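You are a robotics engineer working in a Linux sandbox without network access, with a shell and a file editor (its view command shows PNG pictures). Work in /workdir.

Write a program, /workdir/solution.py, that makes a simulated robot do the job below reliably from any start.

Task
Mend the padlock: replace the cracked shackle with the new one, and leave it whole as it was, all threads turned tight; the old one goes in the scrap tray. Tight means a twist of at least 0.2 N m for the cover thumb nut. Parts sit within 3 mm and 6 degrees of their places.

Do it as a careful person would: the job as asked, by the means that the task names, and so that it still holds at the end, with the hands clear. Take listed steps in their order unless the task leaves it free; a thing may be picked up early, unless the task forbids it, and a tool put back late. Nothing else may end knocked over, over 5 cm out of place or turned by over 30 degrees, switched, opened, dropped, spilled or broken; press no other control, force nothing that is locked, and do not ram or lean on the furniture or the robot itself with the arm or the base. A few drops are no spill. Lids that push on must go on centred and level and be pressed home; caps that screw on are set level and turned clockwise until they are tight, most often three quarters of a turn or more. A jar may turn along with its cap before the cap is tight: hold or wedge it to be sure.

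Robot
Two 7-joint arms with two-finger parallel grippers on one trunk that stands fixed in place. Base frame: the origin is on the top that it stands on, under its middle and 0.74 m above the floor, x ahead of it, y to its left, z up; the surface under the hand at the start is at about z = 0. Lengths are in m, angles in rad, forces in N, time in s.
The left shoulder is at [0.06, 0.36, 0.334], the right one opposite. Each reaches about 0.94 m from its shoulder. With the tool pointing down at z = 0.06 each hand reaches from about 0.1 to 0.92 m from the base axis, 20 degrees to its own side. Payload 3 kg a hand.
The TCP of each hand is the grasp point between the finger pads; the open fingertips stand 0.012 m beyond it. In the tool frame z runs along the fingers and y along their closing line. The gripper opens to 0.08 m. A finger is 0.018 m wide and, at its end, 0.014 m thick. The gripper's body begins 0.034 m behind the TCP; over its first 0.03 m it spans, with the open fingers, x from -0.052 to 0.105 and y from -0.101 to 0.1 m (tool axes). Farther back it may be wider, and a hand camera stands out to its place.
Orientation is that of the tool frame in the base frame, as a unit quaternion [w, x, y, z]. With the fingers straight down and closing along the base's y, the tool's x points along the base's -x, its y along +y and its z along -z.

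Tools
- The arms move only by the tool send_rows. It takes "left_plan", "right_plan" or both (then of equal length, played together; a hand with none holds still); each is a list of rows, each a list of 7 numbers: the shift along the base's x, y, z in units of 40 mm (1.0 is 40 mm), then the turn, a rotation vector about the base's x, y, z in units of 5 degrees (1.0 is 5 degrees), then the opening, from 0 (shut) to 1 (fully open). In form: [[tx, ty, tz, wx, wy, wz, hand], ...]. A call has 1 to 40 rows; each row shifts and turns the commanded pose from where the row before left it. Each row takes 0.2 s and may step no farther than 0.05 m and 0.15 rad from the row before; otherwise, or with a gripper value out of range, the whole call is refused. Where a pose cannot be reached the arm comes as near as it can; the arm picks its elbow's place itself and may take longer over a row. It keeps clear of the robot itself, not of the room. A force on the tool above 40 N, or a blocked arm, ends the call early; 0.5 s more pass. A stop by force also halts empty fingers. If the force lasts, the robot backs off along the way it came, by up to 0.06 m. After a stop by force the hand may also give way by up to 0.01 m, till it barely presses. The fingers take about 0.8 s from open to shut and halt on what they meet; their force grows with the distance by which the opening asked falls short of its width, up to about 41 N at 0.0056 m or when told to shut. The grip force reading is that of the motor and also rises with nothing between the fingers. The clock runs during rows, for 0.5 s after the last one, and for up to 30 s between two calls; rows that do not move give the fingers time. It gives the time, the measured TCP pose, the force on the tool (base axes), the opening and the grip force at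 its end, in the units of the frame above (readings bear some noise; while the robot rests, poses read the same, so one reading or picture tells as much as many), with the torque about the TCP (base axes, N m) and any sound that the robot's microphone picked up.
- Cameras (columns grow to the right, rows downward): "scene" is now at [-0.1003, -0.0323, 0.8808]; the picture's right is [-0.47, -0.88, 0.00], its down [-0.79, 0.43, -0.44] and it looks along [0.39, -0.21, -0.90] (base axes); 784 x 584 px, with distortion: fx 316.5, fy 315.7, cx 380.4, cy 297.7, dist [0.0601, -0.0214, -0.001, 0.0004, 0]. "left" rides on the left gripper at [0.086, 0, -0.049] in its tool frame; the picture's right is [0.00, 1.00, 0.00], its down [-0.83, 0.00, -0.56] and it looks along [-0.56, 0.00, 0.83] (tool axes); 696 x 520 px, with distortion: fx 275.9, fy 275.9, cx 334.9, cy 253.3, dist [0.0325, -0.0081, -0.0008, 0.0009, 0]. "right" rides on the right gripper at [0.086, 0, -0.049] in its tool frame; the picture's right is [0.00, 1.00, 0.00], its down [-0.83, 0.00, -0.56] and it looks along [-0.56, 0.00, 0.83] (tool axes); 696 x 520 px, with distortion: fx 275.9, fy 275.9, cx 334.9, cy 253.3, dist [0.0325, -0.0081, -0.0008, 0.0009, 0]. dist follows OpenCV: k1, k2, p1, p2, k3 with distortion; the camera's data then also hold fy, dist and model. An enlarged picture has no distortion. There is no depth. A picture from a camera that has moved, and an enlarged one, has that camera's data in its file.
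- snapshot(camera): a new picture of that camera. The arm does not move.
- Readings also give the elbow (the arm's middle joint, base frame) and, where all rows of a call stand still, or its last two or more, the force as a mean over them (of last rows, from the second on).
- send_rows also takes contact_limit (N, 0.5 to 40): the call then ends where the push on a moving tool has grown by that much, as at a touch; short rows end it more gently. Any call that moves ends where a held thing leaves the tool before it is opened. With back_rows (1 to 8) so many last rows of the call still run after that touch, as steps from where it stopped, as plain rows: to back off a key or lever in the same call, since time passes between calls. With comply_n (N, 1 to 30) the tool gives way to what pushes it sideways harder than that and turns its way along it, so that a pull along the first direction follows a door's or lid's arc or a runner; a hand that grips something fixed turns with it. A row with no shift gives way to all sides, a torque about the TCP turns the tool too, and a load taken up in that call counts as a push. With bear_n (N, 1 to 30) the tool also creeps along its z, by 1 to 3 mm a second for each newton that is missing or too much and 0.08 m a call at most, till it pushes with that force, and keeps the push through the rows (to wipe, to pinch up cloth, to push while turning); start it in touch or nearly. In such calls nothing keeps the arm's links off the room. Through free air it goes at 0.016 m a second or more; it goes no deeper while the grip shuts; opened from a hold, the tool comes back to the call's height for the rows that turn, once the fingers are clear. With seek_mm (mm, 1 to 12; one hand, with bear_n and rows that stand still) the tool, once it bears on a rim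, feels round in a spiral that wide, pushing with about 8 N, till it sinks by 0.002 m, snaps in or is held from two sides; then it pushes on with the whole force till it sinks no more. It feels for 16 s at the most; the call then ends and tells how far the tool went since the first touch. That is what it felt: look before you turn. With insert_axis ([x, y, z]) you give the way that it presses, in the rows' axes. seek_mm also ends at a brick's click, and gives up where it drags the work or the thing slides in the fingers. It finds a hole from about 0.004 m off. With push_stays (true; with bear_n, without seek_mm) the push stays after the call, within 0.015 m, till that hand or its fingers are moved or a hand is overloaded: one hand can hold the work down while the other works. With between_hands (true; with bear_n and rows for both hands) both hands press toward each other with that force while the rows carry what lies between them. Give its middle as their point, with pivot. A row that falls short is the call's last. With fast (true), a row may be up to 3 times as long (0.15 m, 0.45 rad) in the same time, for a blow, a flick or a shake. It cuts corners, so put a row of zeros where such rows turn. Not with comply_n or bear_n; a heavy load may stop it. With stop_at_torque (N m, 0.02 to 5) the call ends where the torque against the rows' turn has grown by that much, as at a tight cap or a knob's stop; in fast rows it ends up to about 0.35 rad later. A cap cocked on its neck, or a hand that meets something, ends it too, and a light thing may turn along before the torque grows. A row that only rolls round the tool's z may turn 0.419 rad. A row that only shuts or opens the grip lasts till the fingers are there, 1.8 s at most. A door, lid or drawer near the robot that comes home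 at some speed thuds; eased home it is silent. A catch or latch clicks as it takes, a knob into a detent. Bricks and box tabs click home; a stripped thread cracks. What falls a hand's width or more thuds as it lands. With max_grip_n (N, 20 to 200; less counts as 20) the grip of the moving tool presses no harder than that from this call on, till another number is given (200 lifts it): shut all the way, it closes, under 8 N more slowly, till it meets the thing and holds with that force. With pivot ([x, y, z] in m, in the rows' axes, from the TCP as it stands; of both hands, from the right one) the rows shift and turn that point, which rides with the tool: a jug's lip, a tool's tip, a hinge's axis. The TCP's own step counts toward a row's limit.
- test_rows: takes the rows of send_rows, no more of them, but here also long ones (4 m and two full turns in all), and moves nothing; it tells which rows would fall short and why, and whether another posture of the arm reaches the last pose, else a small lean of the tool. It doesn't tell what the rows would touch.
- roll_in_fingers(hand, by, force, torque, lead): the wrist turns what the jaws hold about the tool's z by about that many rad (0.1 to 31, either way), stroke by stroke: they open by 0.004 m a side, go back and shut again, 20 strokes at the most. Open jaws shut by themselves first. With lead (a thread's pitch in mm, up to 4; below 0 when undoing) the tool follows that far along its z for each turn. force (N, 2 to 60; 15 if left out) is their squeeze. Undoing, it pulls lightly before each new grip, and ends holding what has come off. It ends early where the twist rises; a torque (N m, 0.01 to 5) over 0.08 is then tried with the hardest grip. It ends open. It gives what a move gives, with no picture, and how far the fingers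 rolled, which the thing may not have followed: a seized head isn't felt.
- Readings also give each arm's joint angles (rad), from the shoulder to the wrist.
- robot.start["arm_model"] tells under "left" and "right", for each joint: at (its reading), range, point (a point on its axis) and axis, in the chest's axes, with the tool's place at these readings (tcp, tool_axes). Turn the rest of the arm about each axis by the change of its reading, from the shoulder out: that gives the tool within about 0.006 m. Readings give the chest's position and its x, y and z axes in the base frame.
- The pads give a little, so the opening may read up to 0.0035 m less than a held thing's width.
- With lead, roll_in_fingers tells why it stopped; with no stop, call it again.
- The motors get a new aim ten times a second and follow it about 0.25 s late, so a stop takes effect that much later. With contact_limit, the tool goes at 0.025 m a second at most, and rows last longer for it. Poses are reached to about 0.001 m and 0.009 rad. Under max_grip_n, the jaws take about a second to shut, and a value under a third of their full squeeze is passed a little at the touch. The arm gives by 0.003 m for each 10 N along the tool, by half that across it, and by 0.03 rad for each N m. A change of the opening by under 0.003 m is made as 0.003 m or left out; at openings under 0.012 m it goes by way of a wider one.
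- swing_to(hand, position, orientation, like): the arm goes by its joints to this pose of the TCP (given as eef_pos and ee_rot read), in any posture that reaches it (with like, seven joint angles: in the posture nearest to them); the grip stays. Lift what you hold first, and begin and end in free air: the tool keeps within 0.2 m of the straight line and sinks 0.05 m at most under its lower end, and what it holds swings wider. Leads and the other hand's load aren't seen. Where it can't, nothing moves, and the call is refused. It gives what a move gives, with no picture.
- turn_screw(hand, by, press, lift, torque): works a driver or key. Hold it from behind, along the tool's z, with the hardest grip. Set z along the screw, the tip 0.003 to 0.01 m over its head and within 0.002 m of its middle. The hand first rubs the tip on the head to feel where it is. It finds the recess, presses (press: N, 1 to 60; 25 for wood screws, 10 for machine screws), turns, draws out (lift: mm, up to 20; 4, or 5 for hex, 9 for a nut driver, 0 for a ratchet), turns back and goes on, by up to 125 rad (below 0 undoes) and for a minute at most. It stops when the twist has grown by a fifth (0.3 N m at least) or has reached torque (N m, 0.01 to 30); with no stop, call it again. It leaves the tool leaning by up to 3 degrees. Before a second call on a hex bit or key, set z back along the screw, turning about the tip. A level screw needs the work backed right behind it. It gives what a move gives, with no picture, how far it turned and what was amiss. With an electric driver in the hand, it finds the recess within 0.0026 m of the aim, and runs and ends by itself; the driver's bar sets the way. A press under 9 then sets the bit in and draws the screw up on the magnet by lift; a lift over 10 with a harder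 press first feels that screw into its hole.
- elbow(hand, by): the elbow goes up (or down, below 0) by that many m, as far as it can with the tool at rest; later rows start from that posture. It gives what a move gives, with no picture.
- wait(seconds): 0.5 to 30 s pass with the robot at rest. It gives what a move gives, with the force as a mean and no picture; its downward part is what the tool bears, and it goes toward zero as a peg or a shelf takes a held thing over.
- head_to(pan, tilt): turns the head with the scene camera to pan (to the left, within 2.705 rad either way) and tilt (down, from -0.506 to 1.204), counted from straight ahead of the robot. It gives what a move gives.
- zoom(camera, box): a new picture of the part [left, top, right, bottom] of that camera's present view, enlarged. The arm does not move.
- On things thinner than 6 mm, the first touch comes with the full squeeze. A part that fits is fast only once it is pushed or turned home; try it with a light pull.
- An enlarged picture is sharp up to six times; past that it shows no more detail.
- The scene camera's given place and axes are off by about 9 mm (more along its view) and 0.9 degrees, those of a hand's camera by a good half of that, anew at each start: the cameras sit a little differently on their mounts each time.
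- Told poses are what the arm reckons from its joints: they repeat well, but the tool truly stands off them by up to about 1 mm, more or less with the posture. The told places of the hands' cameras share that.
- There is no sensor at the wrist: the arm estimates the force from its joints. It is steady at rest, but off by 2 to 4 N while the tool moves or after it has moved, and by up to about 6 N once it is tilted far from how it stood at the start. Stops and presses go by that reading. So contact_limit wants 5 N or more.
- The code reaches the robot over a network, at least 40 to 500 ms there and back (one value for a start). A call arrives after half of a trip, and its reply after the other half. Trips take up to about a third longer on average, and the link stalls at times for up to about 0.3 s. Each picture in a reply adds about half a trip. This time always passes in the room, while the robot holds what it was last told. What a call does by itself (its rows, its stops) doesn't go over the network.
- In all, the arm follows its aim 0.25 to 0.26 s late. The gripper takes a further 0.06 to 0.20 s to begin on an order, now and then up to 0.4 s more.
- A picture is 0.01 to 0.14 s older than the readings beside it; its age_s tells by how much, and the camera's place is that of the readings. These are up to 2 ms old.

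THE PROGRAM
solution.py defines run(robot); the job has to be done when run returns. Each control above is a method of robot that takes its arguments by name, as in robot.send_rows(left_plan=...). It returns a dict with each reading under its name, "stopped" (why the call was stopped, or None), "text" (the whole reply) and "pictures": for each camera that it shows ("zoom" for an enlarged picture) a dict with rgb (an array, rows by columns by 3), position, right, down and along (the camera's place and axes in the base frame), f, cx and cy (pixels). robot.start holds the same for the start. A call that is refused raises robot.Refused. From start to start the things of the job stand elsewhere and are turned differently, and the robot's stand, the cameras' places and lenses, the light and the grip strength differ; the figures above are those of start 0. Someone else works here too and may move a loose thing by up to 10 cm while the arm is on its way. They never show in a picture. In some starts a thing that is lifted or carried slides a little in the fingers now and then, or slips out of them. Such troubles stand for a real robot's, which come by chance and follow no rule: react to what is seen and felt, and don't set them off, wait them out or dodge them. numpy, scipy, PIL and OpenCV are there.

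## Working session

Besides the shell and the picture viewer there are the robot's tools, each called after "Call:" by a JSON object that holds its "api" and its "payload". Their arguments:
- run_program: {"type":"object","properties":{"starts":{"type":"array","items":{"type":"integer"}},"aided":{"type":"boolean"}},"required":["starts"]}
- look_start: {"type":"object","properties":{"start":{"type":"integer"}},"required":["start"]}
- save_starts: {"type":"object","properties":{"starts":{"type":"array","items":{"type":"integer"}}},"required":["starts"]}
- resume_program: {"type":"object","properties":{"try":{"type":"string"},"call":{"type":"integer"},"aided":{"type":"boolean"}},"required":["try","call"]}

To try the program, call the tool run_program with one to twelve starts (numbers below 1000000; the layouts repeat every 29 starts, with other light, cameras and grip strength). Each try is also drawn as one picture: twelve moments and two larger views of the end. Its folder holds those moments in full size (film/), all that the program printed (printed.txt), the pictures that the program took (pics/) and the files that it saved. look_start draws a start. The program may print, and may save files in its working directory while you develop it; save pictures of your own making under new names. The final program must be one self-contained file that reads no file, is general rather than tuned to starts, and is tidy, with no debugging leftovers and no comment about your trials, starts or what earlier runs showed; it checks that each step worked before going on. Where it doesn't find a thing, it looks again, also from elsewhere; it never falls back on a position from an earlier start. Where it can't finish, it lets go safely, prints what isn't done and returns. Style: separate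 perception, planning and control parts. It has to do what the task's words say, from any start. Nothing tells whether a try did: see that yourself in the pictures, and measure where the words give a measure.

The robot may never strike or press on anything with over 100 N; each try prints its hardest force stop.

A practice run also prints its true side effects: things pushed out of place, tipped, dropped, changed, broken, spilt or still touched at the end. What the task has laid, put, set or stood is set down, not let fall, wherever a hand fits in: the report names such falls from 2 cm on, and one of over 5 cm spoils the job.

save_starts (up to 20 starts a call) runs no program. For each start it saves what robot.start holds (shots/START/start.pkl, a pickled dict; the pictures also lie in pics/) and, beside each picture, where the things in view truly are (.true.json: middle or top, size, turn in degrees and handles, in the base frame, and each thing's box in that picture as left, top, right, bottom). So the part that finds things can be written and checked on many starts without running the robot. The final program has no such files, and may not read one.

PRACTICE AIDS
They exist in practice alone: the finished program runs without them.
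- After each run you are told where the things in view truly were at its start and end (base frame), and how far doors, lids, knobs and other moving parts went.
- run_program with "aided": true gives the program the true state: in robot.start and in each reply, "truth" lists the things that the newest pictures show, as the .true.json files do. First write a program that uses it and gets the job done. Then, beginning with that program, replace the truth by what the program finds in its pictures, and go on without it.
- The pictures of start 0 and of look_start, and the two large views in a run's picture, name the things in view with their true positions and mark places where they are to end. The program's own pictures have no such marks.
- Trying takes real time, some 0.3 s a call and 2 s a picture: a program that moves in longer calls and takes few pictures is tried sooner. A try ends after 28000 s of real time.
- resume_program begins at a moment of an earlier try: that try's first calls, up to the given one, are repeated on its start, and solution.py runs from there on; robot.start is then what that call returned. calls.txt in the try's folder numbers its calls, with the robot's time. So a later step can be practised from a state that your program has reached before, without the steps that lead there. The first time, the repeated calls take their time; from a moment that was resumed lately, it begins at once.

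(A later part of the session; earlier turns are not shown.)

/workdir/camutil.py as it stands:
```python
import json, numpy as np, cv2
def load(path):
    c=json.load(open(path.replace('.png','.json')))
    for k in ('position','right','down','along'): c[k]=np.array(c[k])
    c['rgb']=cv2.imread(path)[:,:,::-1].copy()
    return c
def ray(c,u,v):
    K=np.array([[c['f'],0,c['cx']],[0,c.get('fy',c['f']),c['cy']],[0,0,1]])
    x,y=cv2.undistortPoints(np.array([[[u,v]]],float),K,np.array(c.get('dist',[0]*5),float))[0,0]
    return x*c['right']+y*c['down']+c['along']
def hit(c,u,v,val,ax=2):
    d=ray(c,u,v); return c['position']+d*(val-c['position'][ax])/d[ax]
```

```bash
cd /workdir; cat src/50_control.py; sed -n 1,290p src/60_job.py
```

```text
# ---------------------------------------------------------------------------------------------
# Control: the motions of one arm
# ---------------------------------------------------------------------------------------------


class Setback(Exception):
    """Something went otherwise than planned; the step begins again with a new look."""


class Unfinished(Exception):
    """The job cannot go on."""


ROW_SHIFT, ROW_TURN, ROWS_PER_CALL = 40 * MM, np.radians(5), 40
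TOOL_TO_HAND = np.diag([-1.0, 1.0, -1.0])

# Paces: the greatest shift and turn of one row.
TRAVEL, CARRY, TRIAL = (45 * MM, 0.135), (18 * MM, 0.12), (0.1, 0.6)
ROLL_PER_ROW = 0.4
TOUCH = 6                 # N
STALE_TOUCH = 12          # N, where a load is taken up or the arm reverses

# From over the robot's front to where an arm is out of the other's way: x, y and yaw in degrees.
WAYS_OUT = {"left": [(0.22, 0.0, -45), (0.40, 0.50, 0), (0.25, 0.78, 60)],
            "right": [(0.22, 0.0, 45), (0.40, -0.20, 20), (0.46, -0.48, 0)]}
DOORSTEP_HEIGHT = 0.15


class Arm:
    def __init__(self, robot, side):
        self.robot, self.side = robot, side
        self.wrist = Wrist(robot.start["arm_model"][side])
        self.way_out = [pose((x, y, HIGHEST), np.radians(yaw)) for x, y, yaw in WAYS_OUT[side]]
        self.load = None
        self.parked = False
        self.read(robot.start)
        self.opening = min(self.gap, WIDEST)
        self.lens = View(robot.start["pictures"][side])
        self.mount = inverse(self.hand) @ self.lens.told
        self.correction = np.eye(4)

    def read(self, reply):
        w, x, y, z = reply[f"{self.side}_ee_rot"]
        self.hand = pose(reply[f"{self.side}_eef_pos"],
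                         rotation=Rotation.from_quat([x, y, z, w]).as_matrix() @ TOOL_TO_HAND)
        self.gap = reply[f"{self.side}_finger_gap"]
        self.torque = reply[f"{self.side}_moment"][2]

    def body(self):
        """Points on the underside of the hand and of what it holds."""
        if self.load is None:
            return hand_body(0, WIDEST)
        return np.concatenate([hand_body(self.load.width, self.load.width), self.load.points()])

    def row(self, shift=(0, 0, 0), turn=(0, 0, 0)):
        return [*(float(v / ROW_SHIFT) for v in shift), *(float(v / ROW_TURN) for v in turn),
                float(self.opening / WIDEST)]

    def rows_between(self, start, goal, pace):
        """Rows along the straight way to an upright pose; the first ones take out any lean."""
        shift, turn = goal[:3, 3] - start[:3, 3], self.wrist.turn(start, goal)
        lean = Rotation.from_matrix(levelled(start)[:3, :3] @ start[:3, :3].T).as_rotvec()
        leaning = int(np.linalg.norm(lean) / 0.05) + 1
        count = max(leaning, int(max(np.linalg.norm(shift) / pace[0], abs(turn) / pace[1])) + 1)
        return [self.row(shift / count, turn / count * UP + (lean / leaning if i < leaning else 0))
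                for i in range(count)]

    def legs(self, corners):
        """The stretches from the hand's pose through these corners, without empty ones."""
        start = self.hand
        for i, corner in enumerate(corners):
            distance, angle = gap_between(start, corner)
            if distance > 1.5 * MM or angle > 0.02 or (i == len(corners) - 1 and start is self.hand):
                yield start, corner
                start = corner

    def send(self, rows, **options):
        """Play rows; tells whether they were stopped early."""
        for first in range(0, len(rows), ROWS_PER_CALL):
            plan = {f"{self.side}_plan": rows[first:first + ROWS_PER_CALL]}
            reply = self.robot.send_rows(**plan, **options)
            self.read(reply)
            if self.load is not None and self.gap < self.load.width - 5 * MM:
                raise Setback(f"the {self.load.part.name} slipped out of the fingers")
            if reply["stopped"]:
                return True
        return False

    def can_follow(self, corners):
        rows = [row for leg in self.legs(corners) for row in self.rows_between(*leg, TRIAL)]
        reply = self.robot.test_rows(**{f"{self.side}_plan": rows[:ROWS_PER_CALL]})
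        return "fall short" not in reply["text"]

    def follow(self, corners):
        """Move through free air, with a pause at each corner."""
        pace = TRAVEL if self.load is None else CARRY
        rows = [row for leg in self.legs(corners)
                for row in self.rows_between(*leg, pace) + [self.row()]]
        if self.send(rows):
            raise Setback(f"the {self.side} arm was stopped on its way")

    def align(self, goal):
        """Move the short way to a pose as exactly as the arm can."""
        for _ in range(3):
            distance, angle = gap_between(self.hand, goal)
            if distance < 0.35 * MM and angle < 0.012:
                break
            if self.send(self.rows_between(self.hand, goal, CARRY)):
                raise Setback(f"the {self.side} arm was stopped on its way")

    def feel(self, goal, step, limit=TOUCH):
        """Move by short steps towards a pose; tells whether something was touched on the way."""
        return self.send(self.rows_between(self.hand, goal, (step, 0.05)), contact_limit=limit)

    def sink(self, goal, step, slack):
        """Go down to a pose by feel; tells whether the hand came within `slack` of its height.

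        The force reading alone can end a move, so a stop counts when it comes twice at one height.
        """
        last = np.inf
        while self.hand[2, 3] < last - 0.5 * MM:
            last = self.hand[2, 3]
            self.feel(goal, step)
            if self.hand[2, 3] < goal[2, 3] + slack:
                return True
            step = min(step, 2 * MM)
        return False

    def rise(self, height):
        self.follow([shifted(levelled(self.hand), height * UP)])

    def open_to(self, opening):
        self.load, self.opening = None, min(opening, WIDEST)
        self.send([self.row()])

    def shut(self):
        self.opening = 0.0
        self.send([self.row()] * 2)

    def roll(self, turn, rise=0.0, **options):
        """Turn about the hand's own axis; tells how far it went and whether it was stopped."""
        count = int(abs(turn) / ROLL_PER_ROW) + 1
        before = self.hand
        stopped = self.send([self.row(rise / count * UP, turn / count * UP)] * count, **options)
        return self.wrist.turn(before, self.hand), stopped

    def look(self, point, radius):
        """An enlarged picture of what lies round a point."""
        self.lens.camera = self.hand @ self.mount @ self.correction
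        reply = self.robot.zoom(camera=self.side, box=self.lens.box_round(point, radius))
        return View(reply["pictures"]["zoom"], self.correction)

    def doorstep(self, hub):
        return pose([*hub[:2], DOORSTEP_HEIGHT], yaw_of(self.way_out[0]))

    def park_from_start(self):
        self.opening = WIDEST
        self.follow([at_height(levelled(self.hand), HIGHEST), *self.way_out[1 + (self.side == "right"):]])
        self.parked = True

    def enter(self, hub):
        self.parked = False
        self.follow([*self.way_out[-2::-1], self.doorstep(hub)])

    def leave(self):
        self.follow(self.way_out)
        self.parked = True
# ---------------------------------------------------------------------------------------------
# The job: getting about and looking
# ---------------------------------------------------------------------------------------------

HEAD_POSES = [(0.0, 1.2), (0.6, 1.0), (-0.6, 1.0), (0.0, 0.7)]
# Views of the lock for a camera's calibration: the picture's reach, and for each view the hand's
# turn in degrees, how far it stands ahead of the lock and how high over the cover.
CALIBRATION = [(0.085, [(10, 0.01, 0.075), (90, 0.0, 0.13), (170, 0.0, 0.075)]),
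               (0.055, [(180, 0.0, 0.045), (100, 0.06, 0.045), (80, 0.02, 0.11), (5, 0.01, 0.05)])]


class Workplace:
    """Both arms and the bench; one arm at a time works at the board, the other is parked."""

    def __init__(self, robot):
        self.robot = robot
        self.bench = Bench()
        self.left, self.right = Arm(robot, "left"), Arm(robot, "right")
        self.arm = self.right
        self.overview = None

    @property
    def hub(self):
        """A place over the board that both hands reach at any yaw."""
        return apply(self.bench.board, (15 * MM, 30 * MM, 0))

    def other(self, arm):
        return self.left if arm is self.right else self.right

    def use(self, arm):
        """Have this arm at the board."""
        if arm is not self.arm:
            self.withdraw()
            self.note_leaflet(self.scene_view())
            self.arm = arm
        if arm.parked:
            arm.enter(self.hub)

    def withdraw(self):
        if not self.arm.parked:
            self.arm.opening = WIDEST
            if not self.travel(self.arm.doorstep(self.hub)):
                self.arm.follow([at_height(levelled(self.arm.hand), DOORSTEP_HEIGHT),
                                 self.arm.doorstep(self.hub)])
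            self.arm.leave()

    def travel(self, goal, beyond=(), opening=None):
        """Go to a pose, if the arm can, and can go on from there through those `beyond`."""
        arm = self.arm
        lowest = LOWEST_EMPTY if arm.load is None else 0
        for route in plan_routes(arm.hand, goal, arm.wrist, arm.body(), self.bench.obstacles(4 * MM),
                                 self.hub, lowest):
            if arm.can_follow([*route, *beyond]):
                arm.opening = arm.opening if opening is None else opening
                arm.follow(route)
                return True
        return False

    def scene_view(self, point=None, radius=None):
        """A new picture of the scene camera, enlarged round a point if one is given."""
        if point is None:
            view = View(self.robot.snapshot(camera="scene")["pictures"]["scene"])
        else:
            reply = self.robot.zoom(camera="scene", box=self.overview.box_round(point, radius))
            view = View(reply["pictures"]["zoom"])
        if self.overview is not None:
            view.camera = self.overview.camera
        return view

    def note_leaflet(self, view):
        self.bench.leaflet = Relief(leaflet_heights(view, self.bench.board, Relief.low, Relief.high,
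                                                    Relief.step))

    def survey(self):
        """Find the board with the scene camera, and with it roughly the lock."""
        for pan, tilt in HEAD_POSES:
            self.robot.head_to(pan=pan, tilt=tilt)
            view = self.scene_view()
            board = find_board(view, (-0.1, -0.6), (0.7, 0.6), 5 * MM, np.radians(np.arange(0, 360, 3)))
            if board is not None:
                break
        else:
            raise Unfinished("the repair board is not to be seen")
        self.overview = view
        finer = find_board(view, board[:2, 3] - 0.3, board[:2, 3] + 0.3, 2 * MM,
                           yaw_of(board) + np.radians(np.arange(-4, 4.1, 0.5)))
        self.place_board(board if finer is None else finer)

    def place_board(self, board):
        bench = self.bench
        bench.set_board(board)
        bench.parts[CASE] = board @ CASE_ON_BOARD
        bench.parts.update({part: bench.seat(part) for part in (OLD_SHACKLE, COVER, NUT)})
        self.note_leaflet(self.overview)

    def calibrate_camera(self, arm):
        """Find how this hand's camera sits and where exactly the whole lock lies."""
        self.use(arm)
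        for reach, stations in CALIBRATION:
            views, result = [], None
            for turn in np.radians([0, 35, 70]):
                for yaw, ahead, height in stations:
                    cover = self.bench.seat(COVER)
                    look = pose(yaw=-arm.wrist.sense * (np.radians(yaw) + turn)) @ pose((ahead, 0, height))
                    if self.travel(cover @ look):
                        views.append(arm.look(cover[:3, 3], reach))
                result = calibrate(views, self.bench.seat(NUT))
                if result is not None:
                    break
            if result is None:
                raise Unfinished(f"the {arm.side} hand's camera does not find the lock")
            correction, case = result
            arm.correction = arm.correction @ correction
            board = case @ inverse(CASE_ON_BOARD)
            self.overview.camera = board @ inverse(self.bench.board) @ self.overview.camera
            self.place_board(board)

    def measure_lock(self, views):
        """Bring the case's pose up to date from pictures of it, open or covered."""
        part, offset = (COVER, SEAT[COVER]) if self.bench.seated(COVER) else (CASE, np.eye(4))
        fit = fit_part(views, part, self.bench.parts[CASE] @ offset, LYING)
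        if fit.support >= 0.6:
            self.bench.move_lock(fit.pose @ inverse(offset))
        return fit.support >= 0.6

    def examine(self, part, views, guess):
        """Fit a part near a pose in these views, or None."""
        bench = self.bench
        if part is not COVER and gap_between(guess, bench.seat(part))[0] < 10 * MM:
            measured = self.measure_lock(views)
            if (measured and part is OLD_SHACKLE and bench.seated(part)
                    and part.looks_right(views[0], bench.seat(part))):
                return Fit(bench.seat(part), 1.0, views, flat=True)
        return recognise(views, part, [guess], bench.surfaces(part))

    def inspect(self, part, guess):
        """Look closely for a part near a pose, with whichever hand gets there."""
        point = apply(guess, part.middle)
        for arm in (self.arm, self.other(self.arm)):
            self.use(arm)
            looks = plan_looks(point, arm.hand, self.bench.obstacles(4 * MM))
            if any(self.travel(look, opening=WIDEST) for look in looks):
                view = arm.look(point, part.size + 22 * MM)
                return (self.examine(part, [view], guess)
                        or find_part(arm.look(point, part.size + 60 * MM), part, point, 0.06,
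                                     self.bench.surfaces(part)))
        return None

    def gauge_nut(self):
        """Fit the nut on its stud from two sides, which also tells its height; or None."""
        self.use(self.arm)
        arm, nut, views = self.arm, self.bench.parts[NUT], []
        place = at_height(nut, self.bench.seat(NUT)[2, 3] + HOVER)
        yaws = arm.wrist.yaws(place).mean() + np.array([-0.5, 0.5]) * np.pi
        for yaw in sorted(yaws, key=lambda yaw: abs(yaw - arm.wrist.yaw(arm.hand))):
            if self.travel(pose(place[:3, 3], yaw), opening=WIDEST):
                views.append(arm.look(self.bench.seat(COVER)[:3, 3], COVER.size))
        if len(views) < 2:
            return None
        fit = fit_part(views, NUT, nut, UPRIGHT)
        self.measure_lock(views)
        return fit if fit.support >= NUT.least_support else None

    def sightings(self, part):
        """Places where a part may be: where it last was, then what the scene camera shows."""
        bench = self.bench
        if part in bench.parts:
            yield bench.parts.pop(part)
        self.withdraw()
        self.note_leaflet(self.scene_view())
        relief, found = bench.surfaces(part), []
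        for y in (0.14, -0.14):
            point = apply(bench.board, (0, y, BOARD_TOP))
            found += search_part(self.scene_view(point, 0.19), part, point - 0.17, point + 0.17,
                                 BOARD_TOP + 4 * MM, count=4)
        for score, guess in sorted(found, key=lambda entry: -entry[0])[:5]:
            if score > 0.3 and relief.under(apply(guess, part.middle)) < 0.04:
                yield guess
        for spot in grid(-0.5 * BOARD_HALF, 0.85 * BOARD_HALF, 0.1, BOARD_TOP + part.rest_height):
            yield bench.board @ pose(spot)

    def locate(self, part):
        """Look where a part lies now, and search for it if it is not where it was."""
        fit = self.gauge_nut() if part is NUT and self.bench.seated(NUT) else None
        if fit is None:
            fit = next(filter(None, (self.inspect(part, guess) for guess in self.sightings(part))), None)
        if fit is None:
            raise Unfinished(f"the {part.name} is not to be found")
        self.bench.parts[part] = fit.pose
        return fit


# ---------------------------------------------------------------------------------------------
# The job: handling the parts
# ---------------------------------------------------------------------------------------------

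TRIES = 8
SLIDE_IN = 1.5 * MM       # a shackle goes down this far out of its grooves' ends
# Where to try again, in mm from the aim, when a part does not go down into its seat.
RETRY_OFFSETS = [(0, 0), (0.9, 0), (0, 0.9), (-0.9, 0), (0, -0.9),
                 (1.2, 1.2), (-1.2, 1.2), (-1.2, -1.2), (1.2, -1.2)]


def pick_up(place, part, fit):
    """Grip a part and lift it a little; False if this arm has no grip on it."""
    arm, bench = place.arm, place.bench
    grips = plan_grips(part, fit.pose, bench.obstacles(2 * MM, part), arm.hand, arm.wrist)
    grip = next((g for g in grips[:16] if place.travel(g.hover, [g.hand], g.opening)), None)
    if grip is None:
        return False
    view = arm.look(apply(fit.pose, part.middle), part.size + 8 * MM)
    again = place.examine(part, fit.views + [view], fit.pose)
    if again is None or gap_between(again.pose, fit.pose)[0] > 6 * MM:
        raise Setback(f"the {part.name} is no longer where it was")
    bench.parts[part] = again.pose
    grip = plan_grip(grip.hold, again.pose, bench.obstacles(1 * MM, part))
    if grip is None:
        raise Setback(f"there is no room for the fingers at the {part.name}")
    arm.opening = grip.opening
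    arm.align(grip.hover)
    if not arm.sink(grip.hand, 4 * MM, grip.slack + 0.7 * MM):
        raise Setback(f"the fingers met something on their way to the {part.name}")
    close_on(place, part, grip.hold)
    error = (inverse(grip.hand) @ arm.hand)[:3, 3] * [1, 0, 1]
    take_up(place, part, shifted(inverse(grip.hand) @ again.pose, -error))
    return True


def close_on(place, part, hold):
    place.arm.shut()
    if not -4.5 * MM < place.arm.gap - hold.width < 2 * MM:
        raise Setback(f"the fingers did not close on the {part.name}")


def take_up(place, part, held):
    """Note how the part sits in the shut fingers, and lift it off its rest."""
    arm = place.arm
    arm.load = Load(part, held, arm.gap + MM)
    del place.bench.parts[part]
    arm.load.seen = see_load(arm, held)
    if arm.feel(shifted(levelled(arm.hand), 8 * MM * UP), 2 * MM, STALE_TOUCH):
        raise Setback(f"the {part.name} does not come off")


def see_load(arm, guess):
    """The fit of the held part in a new picture, in the hand's frame."""
    part = arm.load.part
    view = arm.look(apply(arm.hand @ guess, part.middle), part.size + 4 * MM)
    fit = fit_leaning([view], part, [arm.hand @ guess])
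    return replace(fit, pose=inverse(arm.hand) @ fit.pose)


def review_load(arm):
    """Follow the part if it has slid in the fingers; tells whether its pose is known."""
    load = arm.load
    if load.part is OLD_SHACKLE:
        return False
    fit = see_load(arm, load.seen.pose)
    if min(fit.support, load.seen.support) < 0.8 * load.part.least_support:
        return False
    middle = pose(load.part.middle)
    distance, angle = gap_between(load.seen.pose @ middle, fit.pose @ middle)
    if distance > 1.5 * load.part.tolerance or angle > FLAT_ENOUGH:
        load.held = fit.pose @ inverse(load.seen.pose) @ load.held
        load.seen = fit
    return True


def let_go(place):
    arm = place.arm
    load = arm.load
    place.bench.parts[load.part] = arm.hand @ load.held
    arm.open_to(load.width + 10 * MM)
    arm.rise(HOVER)


def lay_down(place, targets):
    """Lay the load at the first of these poses that the arm reaches; False if it reaches none."""
    arm, obstacles = place.arm, place.bench.obstacles(3 * MM)
    for target in targets[:24]:
        hand = arm.load.hand_for(target)
        if place.travel(raised_clear(hand, arm.body(), obstacles, 14 * MM), [hand]):
            review_load(arm)
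            hand = arm.load.hand_for(target)
            arm.align(at_height(hand, arm.hand[2, 3]))
            arm.sink(shifted(hand, -3 * MM * UP), 2 * MM, 5 * MM)
            let_go(place)
            return True
    return False
```

```bash
cd /workdir; sed -n 290,580p src/60_job.py; cat devtail.py; cat dev.py
```

```text
def lay_aside(place):
    arm = place.arm
    review_load(arm)
    return lay_down(place, plan_places(arm.load, place.bench, arm.hand,
                                       [place.left.wrist, place.right.wrist]))


def discard(place):
    return lay_down(place, tray_places(place.arm.load, place.bench))


def fit_in(place):
    """Put the load into its seat in the lock; False if it has to be gripped anew for that."""
    arm, bench = place.arm, place.bench
    load = arm.load
    part = load.part
    offset = {NUT: (0, 0, THREAD_LENGTH), NEW_SHACKLE: (SLIDE_IN, 0, 0)}.get(part, (0, 0, 0))

    def aim():
        target = bench.seat(part) @ pose(offset)
        if part is NUT:
            target = pose(target[:3, 3], yaw_of(load.held) + arm.wrist.yaws(target).mean())
        return target

    def over(hand):
        return raised_clear(hand, arm.body(), bench.obstacles(4 * MM), HEADROOM)

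    def well_held():
        return (review_load(arm) and tilt_of(load.held) < FLAT_ENOUGH
                and load.fits_at(aim(), bench.obstacles(1 * MM)))

    if not well_held():
        return False
    hand = load.hand_for(aim())
    look = pose([*bench.parts[CASE][:2, 3], over(hand)[2, 3]], yaw_of(hand)) @ pose((0.061, 0, 0))
    if place.travel(over(look), [over(hand), hand]):
        place.measure_lock([arm.look(bench.parts[CASE][:3, 3], CASE.size + 4 * MM)])
    hand = load.hand_for(aim())
    if not (place.travel(over(hand), [hand]) and well_held()):
        return False
    height = arm.hand[2, 3]
    for dx, dy in RETRY_OFFSETS:
        hand = shifted(load.hand_for(aim()), (dx * MM, dy * MM, 0))
        arm.align(at_height(hand, height))
        if arm.sink(shifted(hand, -2 * MM * UP), 1.5 * MM, 3.2 * MM):
            if part is NEW_SHACKLE:
                arm.feel(shifted(levelled(arm.hand), -SLIDE_IN * bench.parts[CASE][:3, 0]), 0.5 * MM)
            let_go(place)
            return True
        arm.rise(4 * MM)
        height = arm.hand[2, 3]
        if not well_held():
            break
    return False


def recover(place):
    """After a setback: put down or write off what was held, and lift the open hand clear."""
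    arm = place.arm
    if arm.load is not None and arm.gap < arm.load.width - 5 * MM:
        place.bench.let_fall(arm.load.part, arm.hand @ arm.load.held)
        arm.load = None
    if arm.load is not None:
        drop = place.bench.surfaces().clearance(apply(arm.hand, arm.body()))
        try:
            arm.sink(shifted(levelled(arm.hand), -(max(drop, 0) + 20 * MM) * UP), 2 * MM, 0)
        except Setback:
            return recover(place)
        return let_go(place)
    if not arm.parked:
        arm.open_to(arm.gap + 10 * MM)
        arm.follow([at_height(levelled(arm.hand), max(arm.hand[2, 3], LOWEST_EMPTY + 20 * MM))])


def bring(place, part, arm, deliver, arrived):
    """Take a part to its goal with this arm, if it can, till a look shows that it is there."""
    place.use(arm)
    for attempt in range(TRIES + 1):
        try:
            fit = place.locate(part)
            if arrived(part):
                return
            if attempt == TRIES:
                break
            if place.arm is not arm:
                place.use(arm)
                fit = place.locate(part)
            take = unscrew if part is NUT and place.bench.seated(NUT) else pick_up
            if not take(place, part, fit):
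                place.use(place.other(place.arm))
                if not take(place, part, place.locate(part)):
                    raise Unfinished(f"neither hand can grip the {part.name} where it lies")
            if not (deliver(place) or lay_aside(place)):
                raise Setback(f"there is no place for the {part.name}")
        except Setback as setback:
            print(f"Trying again: {setback}.")
            recover(place)
    raise Unfinished(f"the {part.name} did not get to its place")


# ---------------------------------------------------------------------------------------------
# The job: the thumb nut's thread
# ---------------------------------------------------------------------------------------------

NUT_OPENING = NUT_HOLD.width + 12 * MM
NUT_IN_HAND = pose((0, 0, NUT_HOLD.depths[1] - FINGER_TIP))
SEAT_TORQUE = 0.2         # N m; a stroke ends where the twist has grown by this
TIGHT_TORQUE = 0.45       # N m; well over the 0.2 asked for, as the reading is off by up to 0.1
FIRM_TORQUE = 0.3         # N m; enough where the fingers slip before that
FIRMING_STEP, FIRMING_STEPS = np.radians(6), 9


def nut_rise(place):
    """How far the nut stands over its seat."""
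    return place.bench.parts[NUT][2, 3] - place.bench.seat(NUT)[2, 3]


def nut_hand(place, rise, yaw):
    """The hand's pose round the nut when that stands so far over its seat."""
    seat = place.bench.seat(NUT)[2, 3]
    height = seat + np.clip(rise, 0, THREAD_LENGTH) - NUT_IN_HAND[2, 3]
    return pose([*place.bench.parts[NUT][:2, 3], height], yaw)


def reach_for_nut(place, sense):
    """Put the open fingers round the nut, wound back for turning it; gives the free yaws or None."""
    arm, rise = place.arm, nut_rise(place)
    ends = arm.wrist.yaws(place.bench.parts[NUT])[::sense]
    for share in ((0, 1), (0.15, 0.85), (0, 0.6), (0.4, 1), (0.3, 0.7)):
        first, last = np.interp(share, (0, 1), ends)
        hand = nut_hand(place, rise, first)
        sweep = [nut_hand(place, 0, yaw) for yaw in np.linspace(first, last, 20)]
        if place.travel(shifted(hand, HOVER * UP), [hand, *sweep], NUT_OPENING):
            arm.align(shifted(hand, 20 * MM * UP))
            if not arm.sink(hand, 3 * MM, 1.5 * MM):
                raise Setback("the fingers met something on their way to the thumb nut")
            return first, last
    return None


def wind_back(place, rise, yaw):
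    """Open the fingers and take them back round the nut for the next stroke."""
    arm = place.arm
    arm.open_to(NUT_OPENING)
    hand = nut_hand(place, rise, yaw)
    arm.roll(arm.wrist.turn(arm.hand, hand))
    if gap_between(arm.hand, hand)[0] > 0.6 * MM:
        arm.align(hand)


def unscrew(place, part, fit):
    """Turn the nut off its stud and lift it a little; False if this arm cannot."""
    arm = place.arm
    for _ in range(3):
        rise = nut_rise(place)
        loose = rise > THREAD_LENGTH - 1.2 * MM
        yaws = reach_for_nut(place, 1)
        if yaws is None:
            return False
        goal = THREAD_LENGTH + 0.5 * THREAD_PITCH
        rise = min(rise, goal - 0.7 * THREAD_PITCH)
        while True:
            close_on(place, NUT, NUT_HOLD)
            turn = min(yaws[1] - yaws[0], (goal - rise) / THREAD_PITCH * 2 * np.pi + 0.2)
            turned, stopped = arm.roll(turn, turn / (2 * np.pi) * THREAD_PITCH)
            if stopped or turned < turn / 2:
                raise Setback("the hand was stopped while it turned the thumb nut")
            rise += turned / (2 * np.pi) * THREAD_PITCH
            if rise >= goal:
                break
            wind_back(place, rise, yaws[0])
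        if loose:
            take_up(place, NUT, NUT_IN_HAND)
            return True
        place.bench.parts[NUT] = arm.hand @ NUT_IN_HAND
        arm.open_to(NUT_OPENING)
        arm.rise(HOVER)
        place.locate(NUT)
        if not place.bench.seated(NUT):
            raise Setback("the thumb nut has left its stud")
    raise Unfinished("the thumb nut does not come loose")


def firm_up(arm, idle):
    """Turn on by small steps till the nut is tight; gives the twist that it bore."""
    twists = []
    for _ in range(FIRMING_STEPS):
        arm.send([arm.row(turn=-FIRMING_STEP * UP), arm.row(), arm.row()])
        twists.append(arm.torque - idle)
        if np.mean(twists[-2:]) >= TIGHT_TORQUE and len(twists) > 1:
            break
    return float(np.mean(np.sort(twists)[-2:]))


def screw_down(place):
    """Turn the nut clockwise till it bears a firm twist; gives that twist."""
    arm, rise = place.arm, nut_rise(place)
    yaws = reach_for_nut(place, -1)
    if yaws is None:
        raise Setback("the hand cannot turn round the thumb nut")
    stroke = yaws[1] - yaws[0] + FIRMING_STEP * FIRMING_STEPS
    idle, twist_borne = [0.0], 0.0
    while rise > -2.5 * THREAD_PITCH:
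        close_on(place, NUT, NUT_HOLD)
        descent = min(-stroke / (2 * np.pi) * THREAD_PITCH, max(rise, 0))
        turned, stopped = arm.roll(stroke, -descent, stop_at_torque=SEAT_TORQUE)
        rise += min(turned, -0.5) / (2 * np.pi) * THREAD_PITCH
        if stopped or arm.torque - np.median(idle) > FIRM_TORQUE:
            twist_borne = firm_up(arm, np.median(idle))
            if twist_borne >= FIRM_TORQUE:
                break
        else:
            idle.append(arm.torque)
        wind_back(place, rise, yaws[0])
    place.bench.parts[NUT] = nut_hand(place, rise, 0) @ NUT_IN_HAND
    arm.open_to(NUT_OPENING)
    arm.rise(HOVER)
    return twist_borne


def fasten_nut(place):
    """Put the nut on its stud and tighten it, till it is both down and tight."""
    for _ in range(4):
        bring(place, NUT, place.arm, fit_in, place.bench.seated)
        try:
            twist_borne = screw_down(place)
            place.locate(NUT)
            if twist_borne >= FIRM_TORQUE and place.bench.seated(NUT) and nut_rise(place) < 1.5 * MM:
                print(f"The thumb nut is down and bore {twist_borne:.2f} N m.")
                return
            if nut_rise(place) > THREAD_LENGTH / 2:
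                print("Trying again: the thumb nut has not taken its thread.")
                bring(place, NUT, place.arm, lay_aside, place.bench.laid_aside)
        except Setback as setback:
            print(f"Trying again: {setback}.")
            recover(place)
            place.use(place.other(place.arm))
    raise Unfinished("the thumb nut is not tight")


# ---------------------------------------------------------------------------------------------
# The job: its steps
# ---------------------------------------------------------------------------------------------


def prepare(place):
    place.left.park_from_start()
    place.right.park_from_start()
    place.survey()
    guess = next(place.sightings(NEW_SHACKLE))
    seen_from = place.overview.camera
    place.calibrate_camera(place.right)
    place.bench.parts[NEW_SHACKLE] = place.overview.camera @ inverse(seen_from) @ guess
    place.locate(NEW_SHACKLE)
    place.calibrate_camera(place.left)


def run(robot):
    place = Workplace(robot)
    bench, left, right = place.bench, place.left, place.right
    steps = [
        ("find the lock and the new shackle", lambda: prepare(place)),
        ("take the thumb nut off", lambda: bring(place, NUT, left, lay_aside, bench.laid_aside)),
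        ("take the cover off", lambda: bring(place, COVER, left, lay_aside, bench.laid_aside)),
        ("put the cracked shackle in the scrap tray",
         lambda: bring(place, OLD_SHACKLE, left, discard, bench.in_tray)),
        ("put the new shackle in", lambda: bring(place, NEW_SHACKLE, right, fit_in, bench.seated)),
        ("put the cover on", lambda: bring(place, COVER, place.arm, fit_in, bench.seated)),
        ("screw the thumb nut on tight", lambda: fasten_nut(place)),
        ("take the hands away", place.withdraw),
    ]
    for number, (name, step) in enumerate(steps):
        try:
            step()
        except (Unfinished, Setback, robot.Refused) as trouble:
            print(f"Stopping: {trouble}.")
            try:
                recover(place)
            except (Setback, robot.Refused) as more:
                print(f"The hand could not be drawn back: {more}.")
            print("Not done: " + "; ".join(name for name, _ in steps[number:]) + ".")
            return
    print("The padlock is mended.")
# ---- development logging ----
import builtins, time as _time, traceback as _tb, pickle as _pk
_LOG = open('log.txt', 'w'); _T = [0.0, 0]; _TRUTH = {}
def log(*a): builtins.print('%6.1f' % _T[0], *a, file=_LOG, flush=True)
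def print(*a): builtins.print('%.0f' % _T[0], *a); log('PRINT', *a)
def ps(T): return '(%.1f %.1f %.1f) yaw %.1f tilt %.1f' % (*(T[:3, 3] * 1000), np.degrees(yaw_of(T)), np.degrees(tilt_of(T)))
def pf(f): return None if f is None else '%s sup %.2f%s' % (ps(f.pose), f.support, ' flat' if f.flat else '')
class _Robot:
    def __init__(s, r): s._r = r; s.start = r.start; s.Refused = r.Refused
    def __getattr__(s, name):
        f = getattr(s._r, name)
        def call(**k):
            _T[1] += 1
            r = f(**k)
            _T[0] = r.get('time', _T[0])
            if name == 'send_rows':
                side = 'left' if 'left_plan' in k else 'right'
                w, x, y, z = r[side + '_ee_rot']
                H = pose(r[side + '_eef_pos'], rotation=Rotation.from_quat([x, y, z, w]).as_matrix() @ TOOL_TO_HAND)
                extra = [l for l in r['text'].split('head pan')[-1].split('\n')[1:] if 'so far' not in l and l != r['stopped']]
                log('   .', _T[1], side[0], len(k[side + '_plan']), {a: b for a, b in k.items() if 'plan' not in a} or '', ps(H), 'F', r[side + '_wrist_force'], 'Mz', r[side + '_moment'][2], 'gap', r[side + '_finger_gap'], r[side + '_gripper_force'], 'q7 %.0f' % np.degrees(r[side + '_joint angles'][6]), r['stopped'] or '', extra or '')
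            elif name == 'test_rows':
                if 'fall short' in r['text']: log('   ?', _T[1], r['text'][:150].replace('\n', '|'))
            else:
                log('   #', _T[1], name, k)
                for t in r.get('truth', []):
                    if 'leaflet' not in t['name'] and 'board' not in t['name']:
                        v = (t.get('centre'), t.get('yaw'), t.get('tilt'))
                        if _TRUTH.get(t['name']) != v: _TRUTH[t['name']] = v; log('      TRUTH', t['name'], *v)
            return r
        return call
def _wrap(owner, name, show):
    f = owner[name] if isinstance(owner, dict) else getattr(owner, name)
    def g(*a, **k):
        r = f(*a, **k)
        m = show(r, *a, **k)
        if m is not None: log(name, m)
        return r
    if isinstance(owner, dict): owner[name] = g
    else: setattr(owner, name, g)
_G = globals()
_wrap(_G, 'calibrate', lambda r, *a: 'None' if r is None else '%s %s case %s' % ((r[0][:3, 3] * 1000).round(1), np.degrees(Rotation.from_matrix(r[0][:3, :3]).as_rotvec()).round(2), ps(r[1])))
_wrap(_G, 'fit_leaning', lambda r, v, p, g: '%s %d views %s' % (p.name, len(v), pf(r)))
_wrap(_G, 'recognise', lambda r, v, p, g, rel: '%s -> %s %s' % (p.name, pf(r), '' if r is None or not isinstance(p, Shackle) else 'spot %.3f' % p.spottiness(v[-1], r.pose)))
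_wrap(_G, 'search_part', lambda r, v, p, *a, **k: '%s %s' % (p.name, ['%.2f %s' % (s, ps(T)[:-9]) for s, T in r]))
_wrap(_G, 'see_load', lambda r, arm, g: 'IN HAND %s | held %s' % (pf(r), ps(arm.load.held)))
_wrap(_G, 'plan_grips', lambda r, p, *a: '%s %s' % (p.name, ['%s w%.0f %.2f %s' % ((np.array(g.hold.point) * 1000).round(), g.hold.width * 1000, g.cost, ps(g.hand)[:-9]) for g in r[:3]]))
_wrap(_G, 'plan_places', lambda r, *a: '%d %s' % (len(r), [ps(T)[:-9] for T in r[:3]]))
_wrap(_G, 'firm_up', lambda r, arm, idle: 'idle %.2f twist %.2f' % (idle, r))
_wrap(_G, 'fit_in', lambda r, *a: str(r))
_wrap(Workplace, 'measure_lock', lambda r, s, v: '%s %s' % (r, ps(s.bench.parts[CASE])))
_wrap(Workplace, 'gauge_nut', lambda r, s: str(pf(r)))
_wrap(Workplace, 'locate', lambda r, s, p: '=== %s %s' % (p.name, pf(r)))
_wrap(Arm, 'sink', lambda r, s, goal, step, slack: '%s goal %s off %s' % (r, ps(goal)[:-9], ((s.hand - goal)[:3, 3] * 1000).round(1)))
_look = Arm.look
_CORR = {}
def _look2(s, *a):
    v = _look(s, *a); _CORR[_T[1]] = (s.correction, s.hand); _pk.dump(_CORR, open('corr.pkl', 'wb')); return v
Arm.look = _look2
_run = run
def run(robot):
    try: _run(_Robot(robot))
    except Exception:
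        log(_tb.format_exc()); builtins.print(_tb.format_exc()[-900:])
import glob, json, numpy as np, cv2
src=''.join(open(f).read()+'\n\n' for f in sorted(glob.glob('/workdir/src/[0-4]*.py')))
exec(compile(src,'src','exec'))
from camutil import load
def V(f,corr=None): return View(load(f),corr)
def draw(view,items,gamma=0.7):
    im=(255*(np.clip(view.rgb,0,255)/255)**gamma).astype(np.uint8)[:,:,::-1].copy()
    for part,T in items:
        m=match_edges(view,view.camera,part,T,part.shade(view.rgb,view.pixels_per_metre(T[:3,3]),part.face_colour(view,T)),0.7*MM)
        if len(m.weights)==0: continue
        e=misfit(view,view.camera,T,m); px=view.project(apply(T,m.edges.points))
        for p,w,r in zip(px,m.weights,e):
            cv2.circle(im,tuple(np.rint(p*8).astype(int)),10,(0,255,0) if w>0 and abs(r)<max(part.tolerance,1.2/m.scale) else (0,0,255),-1,cv2.LINE_AA,3)
    return im
def sheet(ims,cols=3,w=600,out='/workdir/m.png'):
    h=int(w*0.75); ims=[cv2.resize(i,(w,h),interpolation=cv2.INTER_AREA) for i in ims]
    while len(ims)%cols: ims.append(np.zeros_like(ims[0]))
    cv2.imwrite(out,np.vstack([np.hstack(ims[i:i+cols]) for i in range(0,len(ims),cols)]))
def ps(T):
    return '%s yaw %.1f tilt %.1f'%((T[:3,3]*1000).round(2),np.degrees(yaw_of(T)),np.degrees(tilt_of(T)))
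```

```bash
cd /workdir; awk '$1>=300' runs/018_start16/log.txt | grep -v "^ *[0-9.]*    [.#]" | cut -c1-230 | head -130
```

```text
 302.0 sink True goal (197.9 131.5 32.5) yaw -0.4 off [0.  0.9 0.7]
 303.7 fit_leaning new shackle 1 views (197.4 131.6 25.4) yaw -0.2 tilt 0.4 sup 0.77
 303.7 see_load IN HAND (-0.6 -0.6 -7.8) yaw -0.1 tilt 0.6 sup 0.77 | held (0.9 0.0 -9.2) yaw 0.0 tilt 0.0
 305.6       TRUTH new shackle [0.182, 0.132, 0.033] -90.0 0
 305.6 fit_leaning new shackle 1 views (197.3 131.4 33.7) yaw -0.4 tilt 0.9 sup 0.70
 305.6 see_load IN HAND (-0.7 -0.3 -7.4) yaw -0.3 tilt 0.6 sup 0.70 | held (0.9 0.0 -9.2) yaw 0.0 tilt 0.0
 309.0       TRUTH new shackle [0.204, -0.028, 0.045] -90.0 0
 309.0 measure_lock True (157.7 -29.7 27.0) yaw 0.2 tilt 0.0
 310.4       TRUTH new shackle [0.183, -0.031, 0.038] -90.0 0
 310.4 fit_leaning new shackle 1 views (198.1 -30.7 39.4) yaw -0.2 tilt 0.4 sup 0.73
 310.4 see_load IN HAND (-1.4 -0.4 -7.6) yaw -0.5 tilt 0.7 sup 0.73 | held (0.9 0.0 -9.2) yaw 0.0 tilt 0.0
 316.5 sink True goal (199.5 -29.5 28.2) yaw 0.2 off [0.2 1.  2. ]
 320.0 fit_in True
 321.4       TRUTH new shackle [0.182, -0.03, 0.021] -90.0 0
 321.4       TRUTH padlock case [0.158, -0.029, 0.028] -90.0 0
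 321.4 measure_lock True (156.6 -30.1 27.0) yaw 0.3 tilt 0.0
 321.4 fit_leaning new shackle 1 views (197.9 -29.9 21.0) yaw 0.4 tilt 3.3 sup 0.70
 321.4 recognise new shackle -> (197.9 -29.9 21.0) yaw 0.4 tilt 3.3 sup 0.70 spot 0.036
 321.4 locate === new shackle (197.9 -29.9 21.0) yaw 0.4 tilt 3.3 sup 0.70
 323.2 fit_leaning cover 1 views (253.9 -96.0 18.0) yaw 120.5 tilt 0.7 sup 0.96
 323.2 recognise cover -> (253.5 -96.1 19.0) yaw 120.5 tilt 0.0 sup 0.96 flat 
 323.2 locate === cover (253.5 -96.1 19.0) yaw 120.5 tilt 0.0 sup 0.96 flat
 323.2 plan_grips cover ['[0. 0. 0.] w56 0.00 (253.5 -96.1 25.0) yaw 30.5', '[ 0. 12.  0.] w56 1.00 (243.2 -102.2 25.0) yaw 30.5', '[  0. -12.   0.] w56 1.00 (263.8 -90.0 25.0) yaw 30.5']
 325.4 fit_leaning cover 2 views (253.4 -95.9 19.1) yaw 120.5 tilt 0.3 sup 0.94
 325.4 recognise cover -> (253.5 -95.9 19.0) yaw 120.5 tilt 0.0 sup 0.94 flat 
 330.9 sink True goal (253.5 -95.9 25.0) yaw 30.5 off [-0.3  0.5  0.4]
 332.6       TRUTH padlock cover [0.254, -0.095, 0.015] 31.0 0
 332.6 fit_leaning cover 1 views (253.6 -95.0 19.1) yaw 120.6 tilt 0.5 sup 0.95
 332.6 see_load IN HAND (0.7 0.2 -6.3) yaw 89.7 tilt 0.3 sup 0.95 | held (0.1 0.0 -6.4) yaw 90.0 tilt 0.0
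 334.2       TRUTH padlock cover [0.254, -0.096, 0.023] 31.0 1
 334.2 fit_leaning cover 1 views (253.3 -95.5 26.9) yaw 120.6 tilt 0.2 sup 0.95
 334.2 see_load IN HAND (0.5 0.3 -6.3) yaw 89.6 tilt 0.4 sup 0.95 | held (0.1 0.0 -6.4) yaw 90.0 tilt 0.0
 334.2 fit_in False
 334.2 fit_leaning cover 1 views (253.3 -95.3 26.9) yaw 120.6 tilt 0.2 sup 0.95
 334.2 see_load IN HAND (0.5 0.4 -6.3) yaw 89.6 tilt 0.4 sup 0.95 | held (0.1 0.0 -6.4) yaw 90.0 tilt 0.0
 334.2 plan_places 38 ['(242.8 54.1 19.0) yaw 60.0', '(248.7 60.0 19.0) yaw 120.0', '(236.9 60.0 19.0) yaw 150.0']
 339.1       TRUTH padlock cover [0.243, 0.054, 0.029] -30.0 0
 339.1 fit_leaning cover 1 views (243.1 53.3 33.2) yaw 59.6 tilt 0.4 sup 0.95
 339.1 see_load IN HAND (1.3 -0.8 -6.3) yaw 89.6 tilt 0.4 sup 0.95 | held (0.1 0.0 -6.4) yaw 90.0 tilt 0.0
 344.1 sink True goal (242.6 55.4 22.4) yaw -29.9 off [-0.4  0.1  3.4]
 347.6       TRUTH padlock cover [0.243, 0.054, 0.015] -30.0 0
 347.6 fit_leaning cover 1 views (242.2 53.8 18.7) yaw 59.9 tilt 0.6 sup 0.96
 347.6 recognise cover -> (242.1 53.8 19.0) yaw 60.0 tilt 0.0 sup 0.95 flat 
 347.6 locate === cover (242.1 53.8 19.0) yaw 60.0 tilt 0.0 sup 0.95 flat
 347.6 plan_grips cover ['[0. 0. 0.] w56 0.00 (242.1 53.8 25.0) yaw -30.0', '[ 0. 12.  0.] w56 1.00 (231.7 59.8 25.0) yaw -30.0', '[  0. -12.   0.] w56 1.00 (252.5 47.9 25.0) yaw -30.0']
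 349.0 fit_leaning cover 2 views (242.1 54.0 19.8) yaw 60.2 tilt 0.5 sup 0.95
 349.0 recognise cover -> (242.5 53.7 19.0) yaw 60.0 tilt 0.0 sup 0.92 flat 
 354.5 sink True goal (242.5 53.7 25.0) yaw -30.0 off [ 0.8  0.1 -0. ]
 356.4       TRUTH padlock cover [0.242, 0.054, 0.015] -30.0 0
 356.4 fit_leaning cover 1 views (242.5 53.5 19.6) yaw 59.9 tilt 0.7 sup 0.95
 356.4 see_load IN HAND (-0.5 -0.7 -5.7) yaw 90.0 tilt 0.5 sup 0.95 | held (-0.6 0.0 -6.3) yaw 90.0 tilt 0.0
 357.9       TRUTH padlock cover [0.242, 0.053, 0.023] -30.0 0
 357.9 fit_leaning cover 1 views (242.5 53.2 27.7) yaw 59.9 tilt 0.5 sup 0.95
 357.9 see_load IN HAND (-0.5 -0.6 -5.6) yaw 90.0 tilt 0.5 sup 0.95 | held (-0.6 0.0 -6.3) yaw 90.0 tilt 0.0
 357.9 fit_in False
 357.9 fit_leaning cover 1 views (242.5 53.2 27.6) yaw 59.9 tilt 0.5 sup 0.95
 357.9 see_load IN HAND (-0.5 -0.6 -5.7) yaw 90.1 tilt 0.5 sup 0.95 | held (-0.6 0.0 -6.3) yaw 90.0 tilt 0.0
 357.9 plan_places 38 ['(242.8 54.1 19.0) yaw 60.0', '(242.8 60.0 19.0) yaw 30.0', '(248.7 60.0 19.0) yaw 120.0']
 360.3       TRUTH padlock cover [0.242, 0.053, 0.029] -30.0 0
 360.3 fit_leaning cover 1 views (242.5 52.9 33.5) yaw 59.9 tilt 0.8 sup 0.95
 360.3 see_load IN HAND (-0.4 -0.7 -5.4) yaw 90.0 tilt 0.4 sup 0.95 | held (-0.6 0.0 -6.3) yaw 90.0 tilt 0.0
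 365.1 sink True goal (243.4 53.8 22.3) yaw -30.0 off [-0.4 -0.2  2.9]
 368.7       TRUTH padlock cover [0.242, 0.053, 0.015] -30.0 0
 368.7 fit_leaning cover 1 views (241.4 52.8 18.9) yaw 59.9 tilt 0.5 sup 0.96
 368.7 recognise cover -> (241.4 52.8 19.0) yaw 60.0 tilt 0.0 sup 0.95 flat 
 368.7 locate === cover (241.4 52.8 19.0) yaw 60.0 tilt 0.0 sup 0.95 flat
 368.7 plan_grips cover ['[0. 0. 0.] w56 0.00 (241.4 52.8 25.0) yaw -30.0', '[ 0. 12.  0.] w56 1.00 (231.0 58.8 25.0) yaw -30.0', '[  0. -12.   0.] w56 1.00 (251.7 46.8 25.0) yaw -30.0']
 370.4 fit_leaning cover 2 views (241.3 52.9 19.6) yaw 60.1 tilt 0.4 sup 0.95
 370.4 recognise cover -> (241.6 52.7 19.0) yaw 60.0 tilt 0.0 sup 0.95 flat 
 373.6 sink True goal (241.6 52.7 25.0) yaw -30.0 off [-0.8  0.2  0.2]
 374.9       TRUTH padlock cover [0.241, 0.052, 0.015] -30.0 0
 374.9 fit_leaning cover 1 views (241.2 51.7 19.4) yaw 60.2 tilt 0.4 sup 0.95
 374.9 see_load IN HAND (0.9 -0.9 -5.9) yaw 89.9 tilt 0.3 sup 0.95 | held (0.9 0.0 -6.3) yaw 90.0 tilt 0.0
 376.6       TRUTH padlock cover [0.242, 0.051, 0.023] -30.0 1
 376.6 fit_leaning cover 1 views (241.8 51.3 27.3) yaw 60.2 tilt 0.6 sup 0.95
 376.6 see_load IN HAND (1.1 -0.7 -6.0) yaw 89.9 tilt 0.4 sup 0.95 | held (0.9 0.0 -6.3) yaw 90.0 tilt 0.0
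 376.6 fit_in False
 376.6 fit_leaning cover 1 views (241.8 51.3 27.2) yaw 60.2 tilt 0.6 sup 0.95
 376.6 see_load IN HAND (1.1 -0.7 -6.1) yaw 89.8 tilt 0.4 sup 0.95 | held (0.9 0.0 -6.3) yaw 90.0 tilt 0.0
 376.6 plan_places 38 ['(242.8 54.1 19.0) yaw 60.0', '(242.8 60.0 19.0) yaw 30.0', '(248.7 60.0 19.0) yaw 120.0']
 379.3       TRUTH padlock cover [0.242, 0.053, 0.029] -30.0 0
 379.3 fit_leaning cover 1 views (242.3 52.8 33.5) yaw 59.7 tilt 0.5 sup 0.95
 379.3 see_load IN HAND (1.0 -0.8 -5.9) yaw 89.9 tilt 0.4 sup 0.95 | held (0.9 0.0 -6.3) yaw 90.0 tilt 0.0
 384.3 sink True goal (242.0 54.5 22.3) yaw -30.0 off [-0.  -0.2  3.6]
 387.9       TRUTH padlock cover [0.242, 0.053, 0.015] -30.0 0
 387.9 fit_leaning cover 1 views (241.4 53.0 18.8) yaw 60.1 tilt 0.6 sup 0.96
 387.9 recognise cover -> (241.3 53.0 19.0) yaw 60.1 tilt 0.0 sup 0.95 flat 
 387.9 locate === cover (241.3 53.0 19.0) yaw 60.1 tilt 0.0 sup 0.95 flat
 387.9 plan_grips cover ['[0. 0. 0.] w56 0.00 (241.3 53.0 25.0) yaw -29.9', '[ 0. 12.  0.] w56 1.00 (230.9 58.9 25.0) yaw -29.9', '[  0. -12.   0.] w56 1.00 (251.7 47.0 25.0) yaw -29.9']
 389.2 fit_leaning cover 2 views (241.4 53.1 19.2) yaw 60.1 tilt 0.4 sup 0.95
 389.2 recognise cover -> (241.4 53.0 19.0) yaw 60.2 tilt 0.0 sup 0.95 flat 
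 394.7 sink True goal (241.4 53.0 25.0) yaw -29.8 off [-0.   0.2 -0.3]
 396.0       TRUTH padlock cover [0.241, 0.052, 0.015] -30.0 0
 396.0 fit_leaning cover 1 views (241.6 52.0 19.7) yaw 60.0 tilt 0.4 sup 0.95
 396.0 see_load IN HAND (0.9 -0.7 -4.9) yaw 89.7 tilt 0.7 sup 0.95 | held (0.3 0.0 -5.6) yaw 90.0 tilt 0.0
 397.7       TRUTH padlock cover [0.241, 0.052, 0.023] -30.0 0
 397.7 fit_leaning cover 1 views (241.4 51.9 27.7) yaw 60.1 tilt 0.5 sup 0.95
 397.7 see_load IN HAND (1.0 -0.8 -5.3) yaw 89.6 tilt 0.7 sup 0.95 | held (0.3 0.0 -5.6) yaw 90.0 tilt 0.0
 397.7 fit_in False
 397.7 fit_leaning cover 1 views (241.3 52.0 27.7) yaw 60.0 tilt 0.5 sup 0.95
 397.7 see_load IN HAND (0.9 -0.7 -5.3) yaw 89.6 tilt 0.7 sup 0.95 | held (0.3 0.0 -5.6) yaw 90.0 tilt 0.0
 397.7 plan_places 38 ['(242.8 54.1 19.0) yaw 60.0', '(242.8 60.0 19.0) yaw 30.0', '(248.7 60.0 19.0) yaw 120.0']
 400.5       TRUTH padlock cover [0.244, 0.053, 0.029] -30.0 1
 400.5 fit_leaning cover 1 views (243.8 53.5 33.2) yaw 59.6 tilt 1.0 sup 0.95
 400.5 see_load IN HAND (1.0 -0.8 -5.3) yaw 89.8 tilt 0.8 sup 0.95 | held (0.3 0.0 -5.6) yaw 90.0 tilt 0.0
 403.8 sink True goal (242.5 54.2 21.6) yaw -30.0 off [-0.4  0.3  3.5]
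 407.6       TRUTH padlock cover [0.242, 0.053, 0.015] -30.0 0
 407.6 fit_leaning cover 1 views (241.6 52.9 18.9) yaw 59.6 tilt 0.6 sup 0.96
 407.6 recognise cover -> (241.6 52.8 19.0) yaw 59.6 tilt 0.0 sup 0.95 flat 
 407.6 locate === cover (241.6 52.8 19.0) yaw 59.6 tilt 0.0 sup 0.95 flat
 407.6 plan_grips cover ['[0. 0. 0.] w56 0.00 (241.6 52.8 25.0) yaw -30.4', '[ 0. 12.  0.] w56 1.00 (231.2 58.9 25.0) yaw -30.4', '[  0. -12.   0.] w56 1.00 (251.9 46.8 25.0) yaw -30.4']
 409.3 fit_leaning cover 2 views (241.5 53.0 19.6) yaw 59.8 tilt 0.6 sup 0.95
 409.3 recognise cover -> (241.9 52.8 19.0) yaw 59.6 tilt 0.0 sup 0.95 flat 
 414.8 sink True goal (241.9 52.8 25.0) yaw -30.4 off [-0.2  0.3  0.7]
 416.5       TRUTH padlock cover [0.242, 0.052, 0.015] -30.0 0
 416.5 fit_leaning cover 1 views (241.6 52.3 19.6) yaw 59.8 tilt 0.4 sup 0.95
 416.5 see_load IN HAND (0.4 -0.7 -6.3) yaw 90.1 tilt 0.1 sup 0.95 | held (0.4 0.0 -6.9) yaw 90.0 tilt 0.0
 418.3       TRUTH padlock cover [0.241, 0.052, 0.023] -30.0 1
 418.3 fit_leaning cover 1 views (241.3 52.2 27.2) yaw 59.8 tilt 0.2 sup 0.95
 418.3 see_load IN HAND (0.5 -1.1 -6.3) yaw 90.1 tilt 0.1 sup 0.95 | held (0.4 0.0 -6.9) yaw 90.0 tilt 0.0
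 418.3 fit_in False
 418.3 fit_leaning cover 1 views (241.3 52.2 27.1) yaw 59.8 tilt 0.2 sup 0.95
 418.3 see_load IN HAND (0.5 -1.1 -6.4) yaw 90.1 tilt 0.1 sup 0.95 | held (0.4 0.0 -6.9) yaw 90.0 tilt 0.0
 418.3 plan_places 38 ['(242.8 54.1 19.0) yaw 60.0', '(242.8 60.0 19.0) yaw 30.0', '(248.7 60.0 19.0) yaw 120.0']
 420.7       TRUTH padlock cover [0.241, 0.052, 0.029] -30.0 1
 420.7 fit_leaning cover 1 views (241.3 51.7 33.5) yaw 59.8 tilt 0.2 sup 0.95
 420.7 see_load IN HAND (0.6 -1.0 -6.4) yaw 90.1 tilt 0.2 sup 0.95 | held (0.4 0.0 -6.9) yaw 90.0 tilt 0.0
 425.7 sink True goal (242.4 54.3 22.9) yaw -30.0 off [-0.2  0.3  3.3]
 429.5       TRUTH padlock cover [0.242, 0.054, 0.015] -30.0 0
 429.5 fit_leaning cover 1 views (241.7 53.6 18.9) yaw 59.8 tilt 0.6 sup 0.95
```

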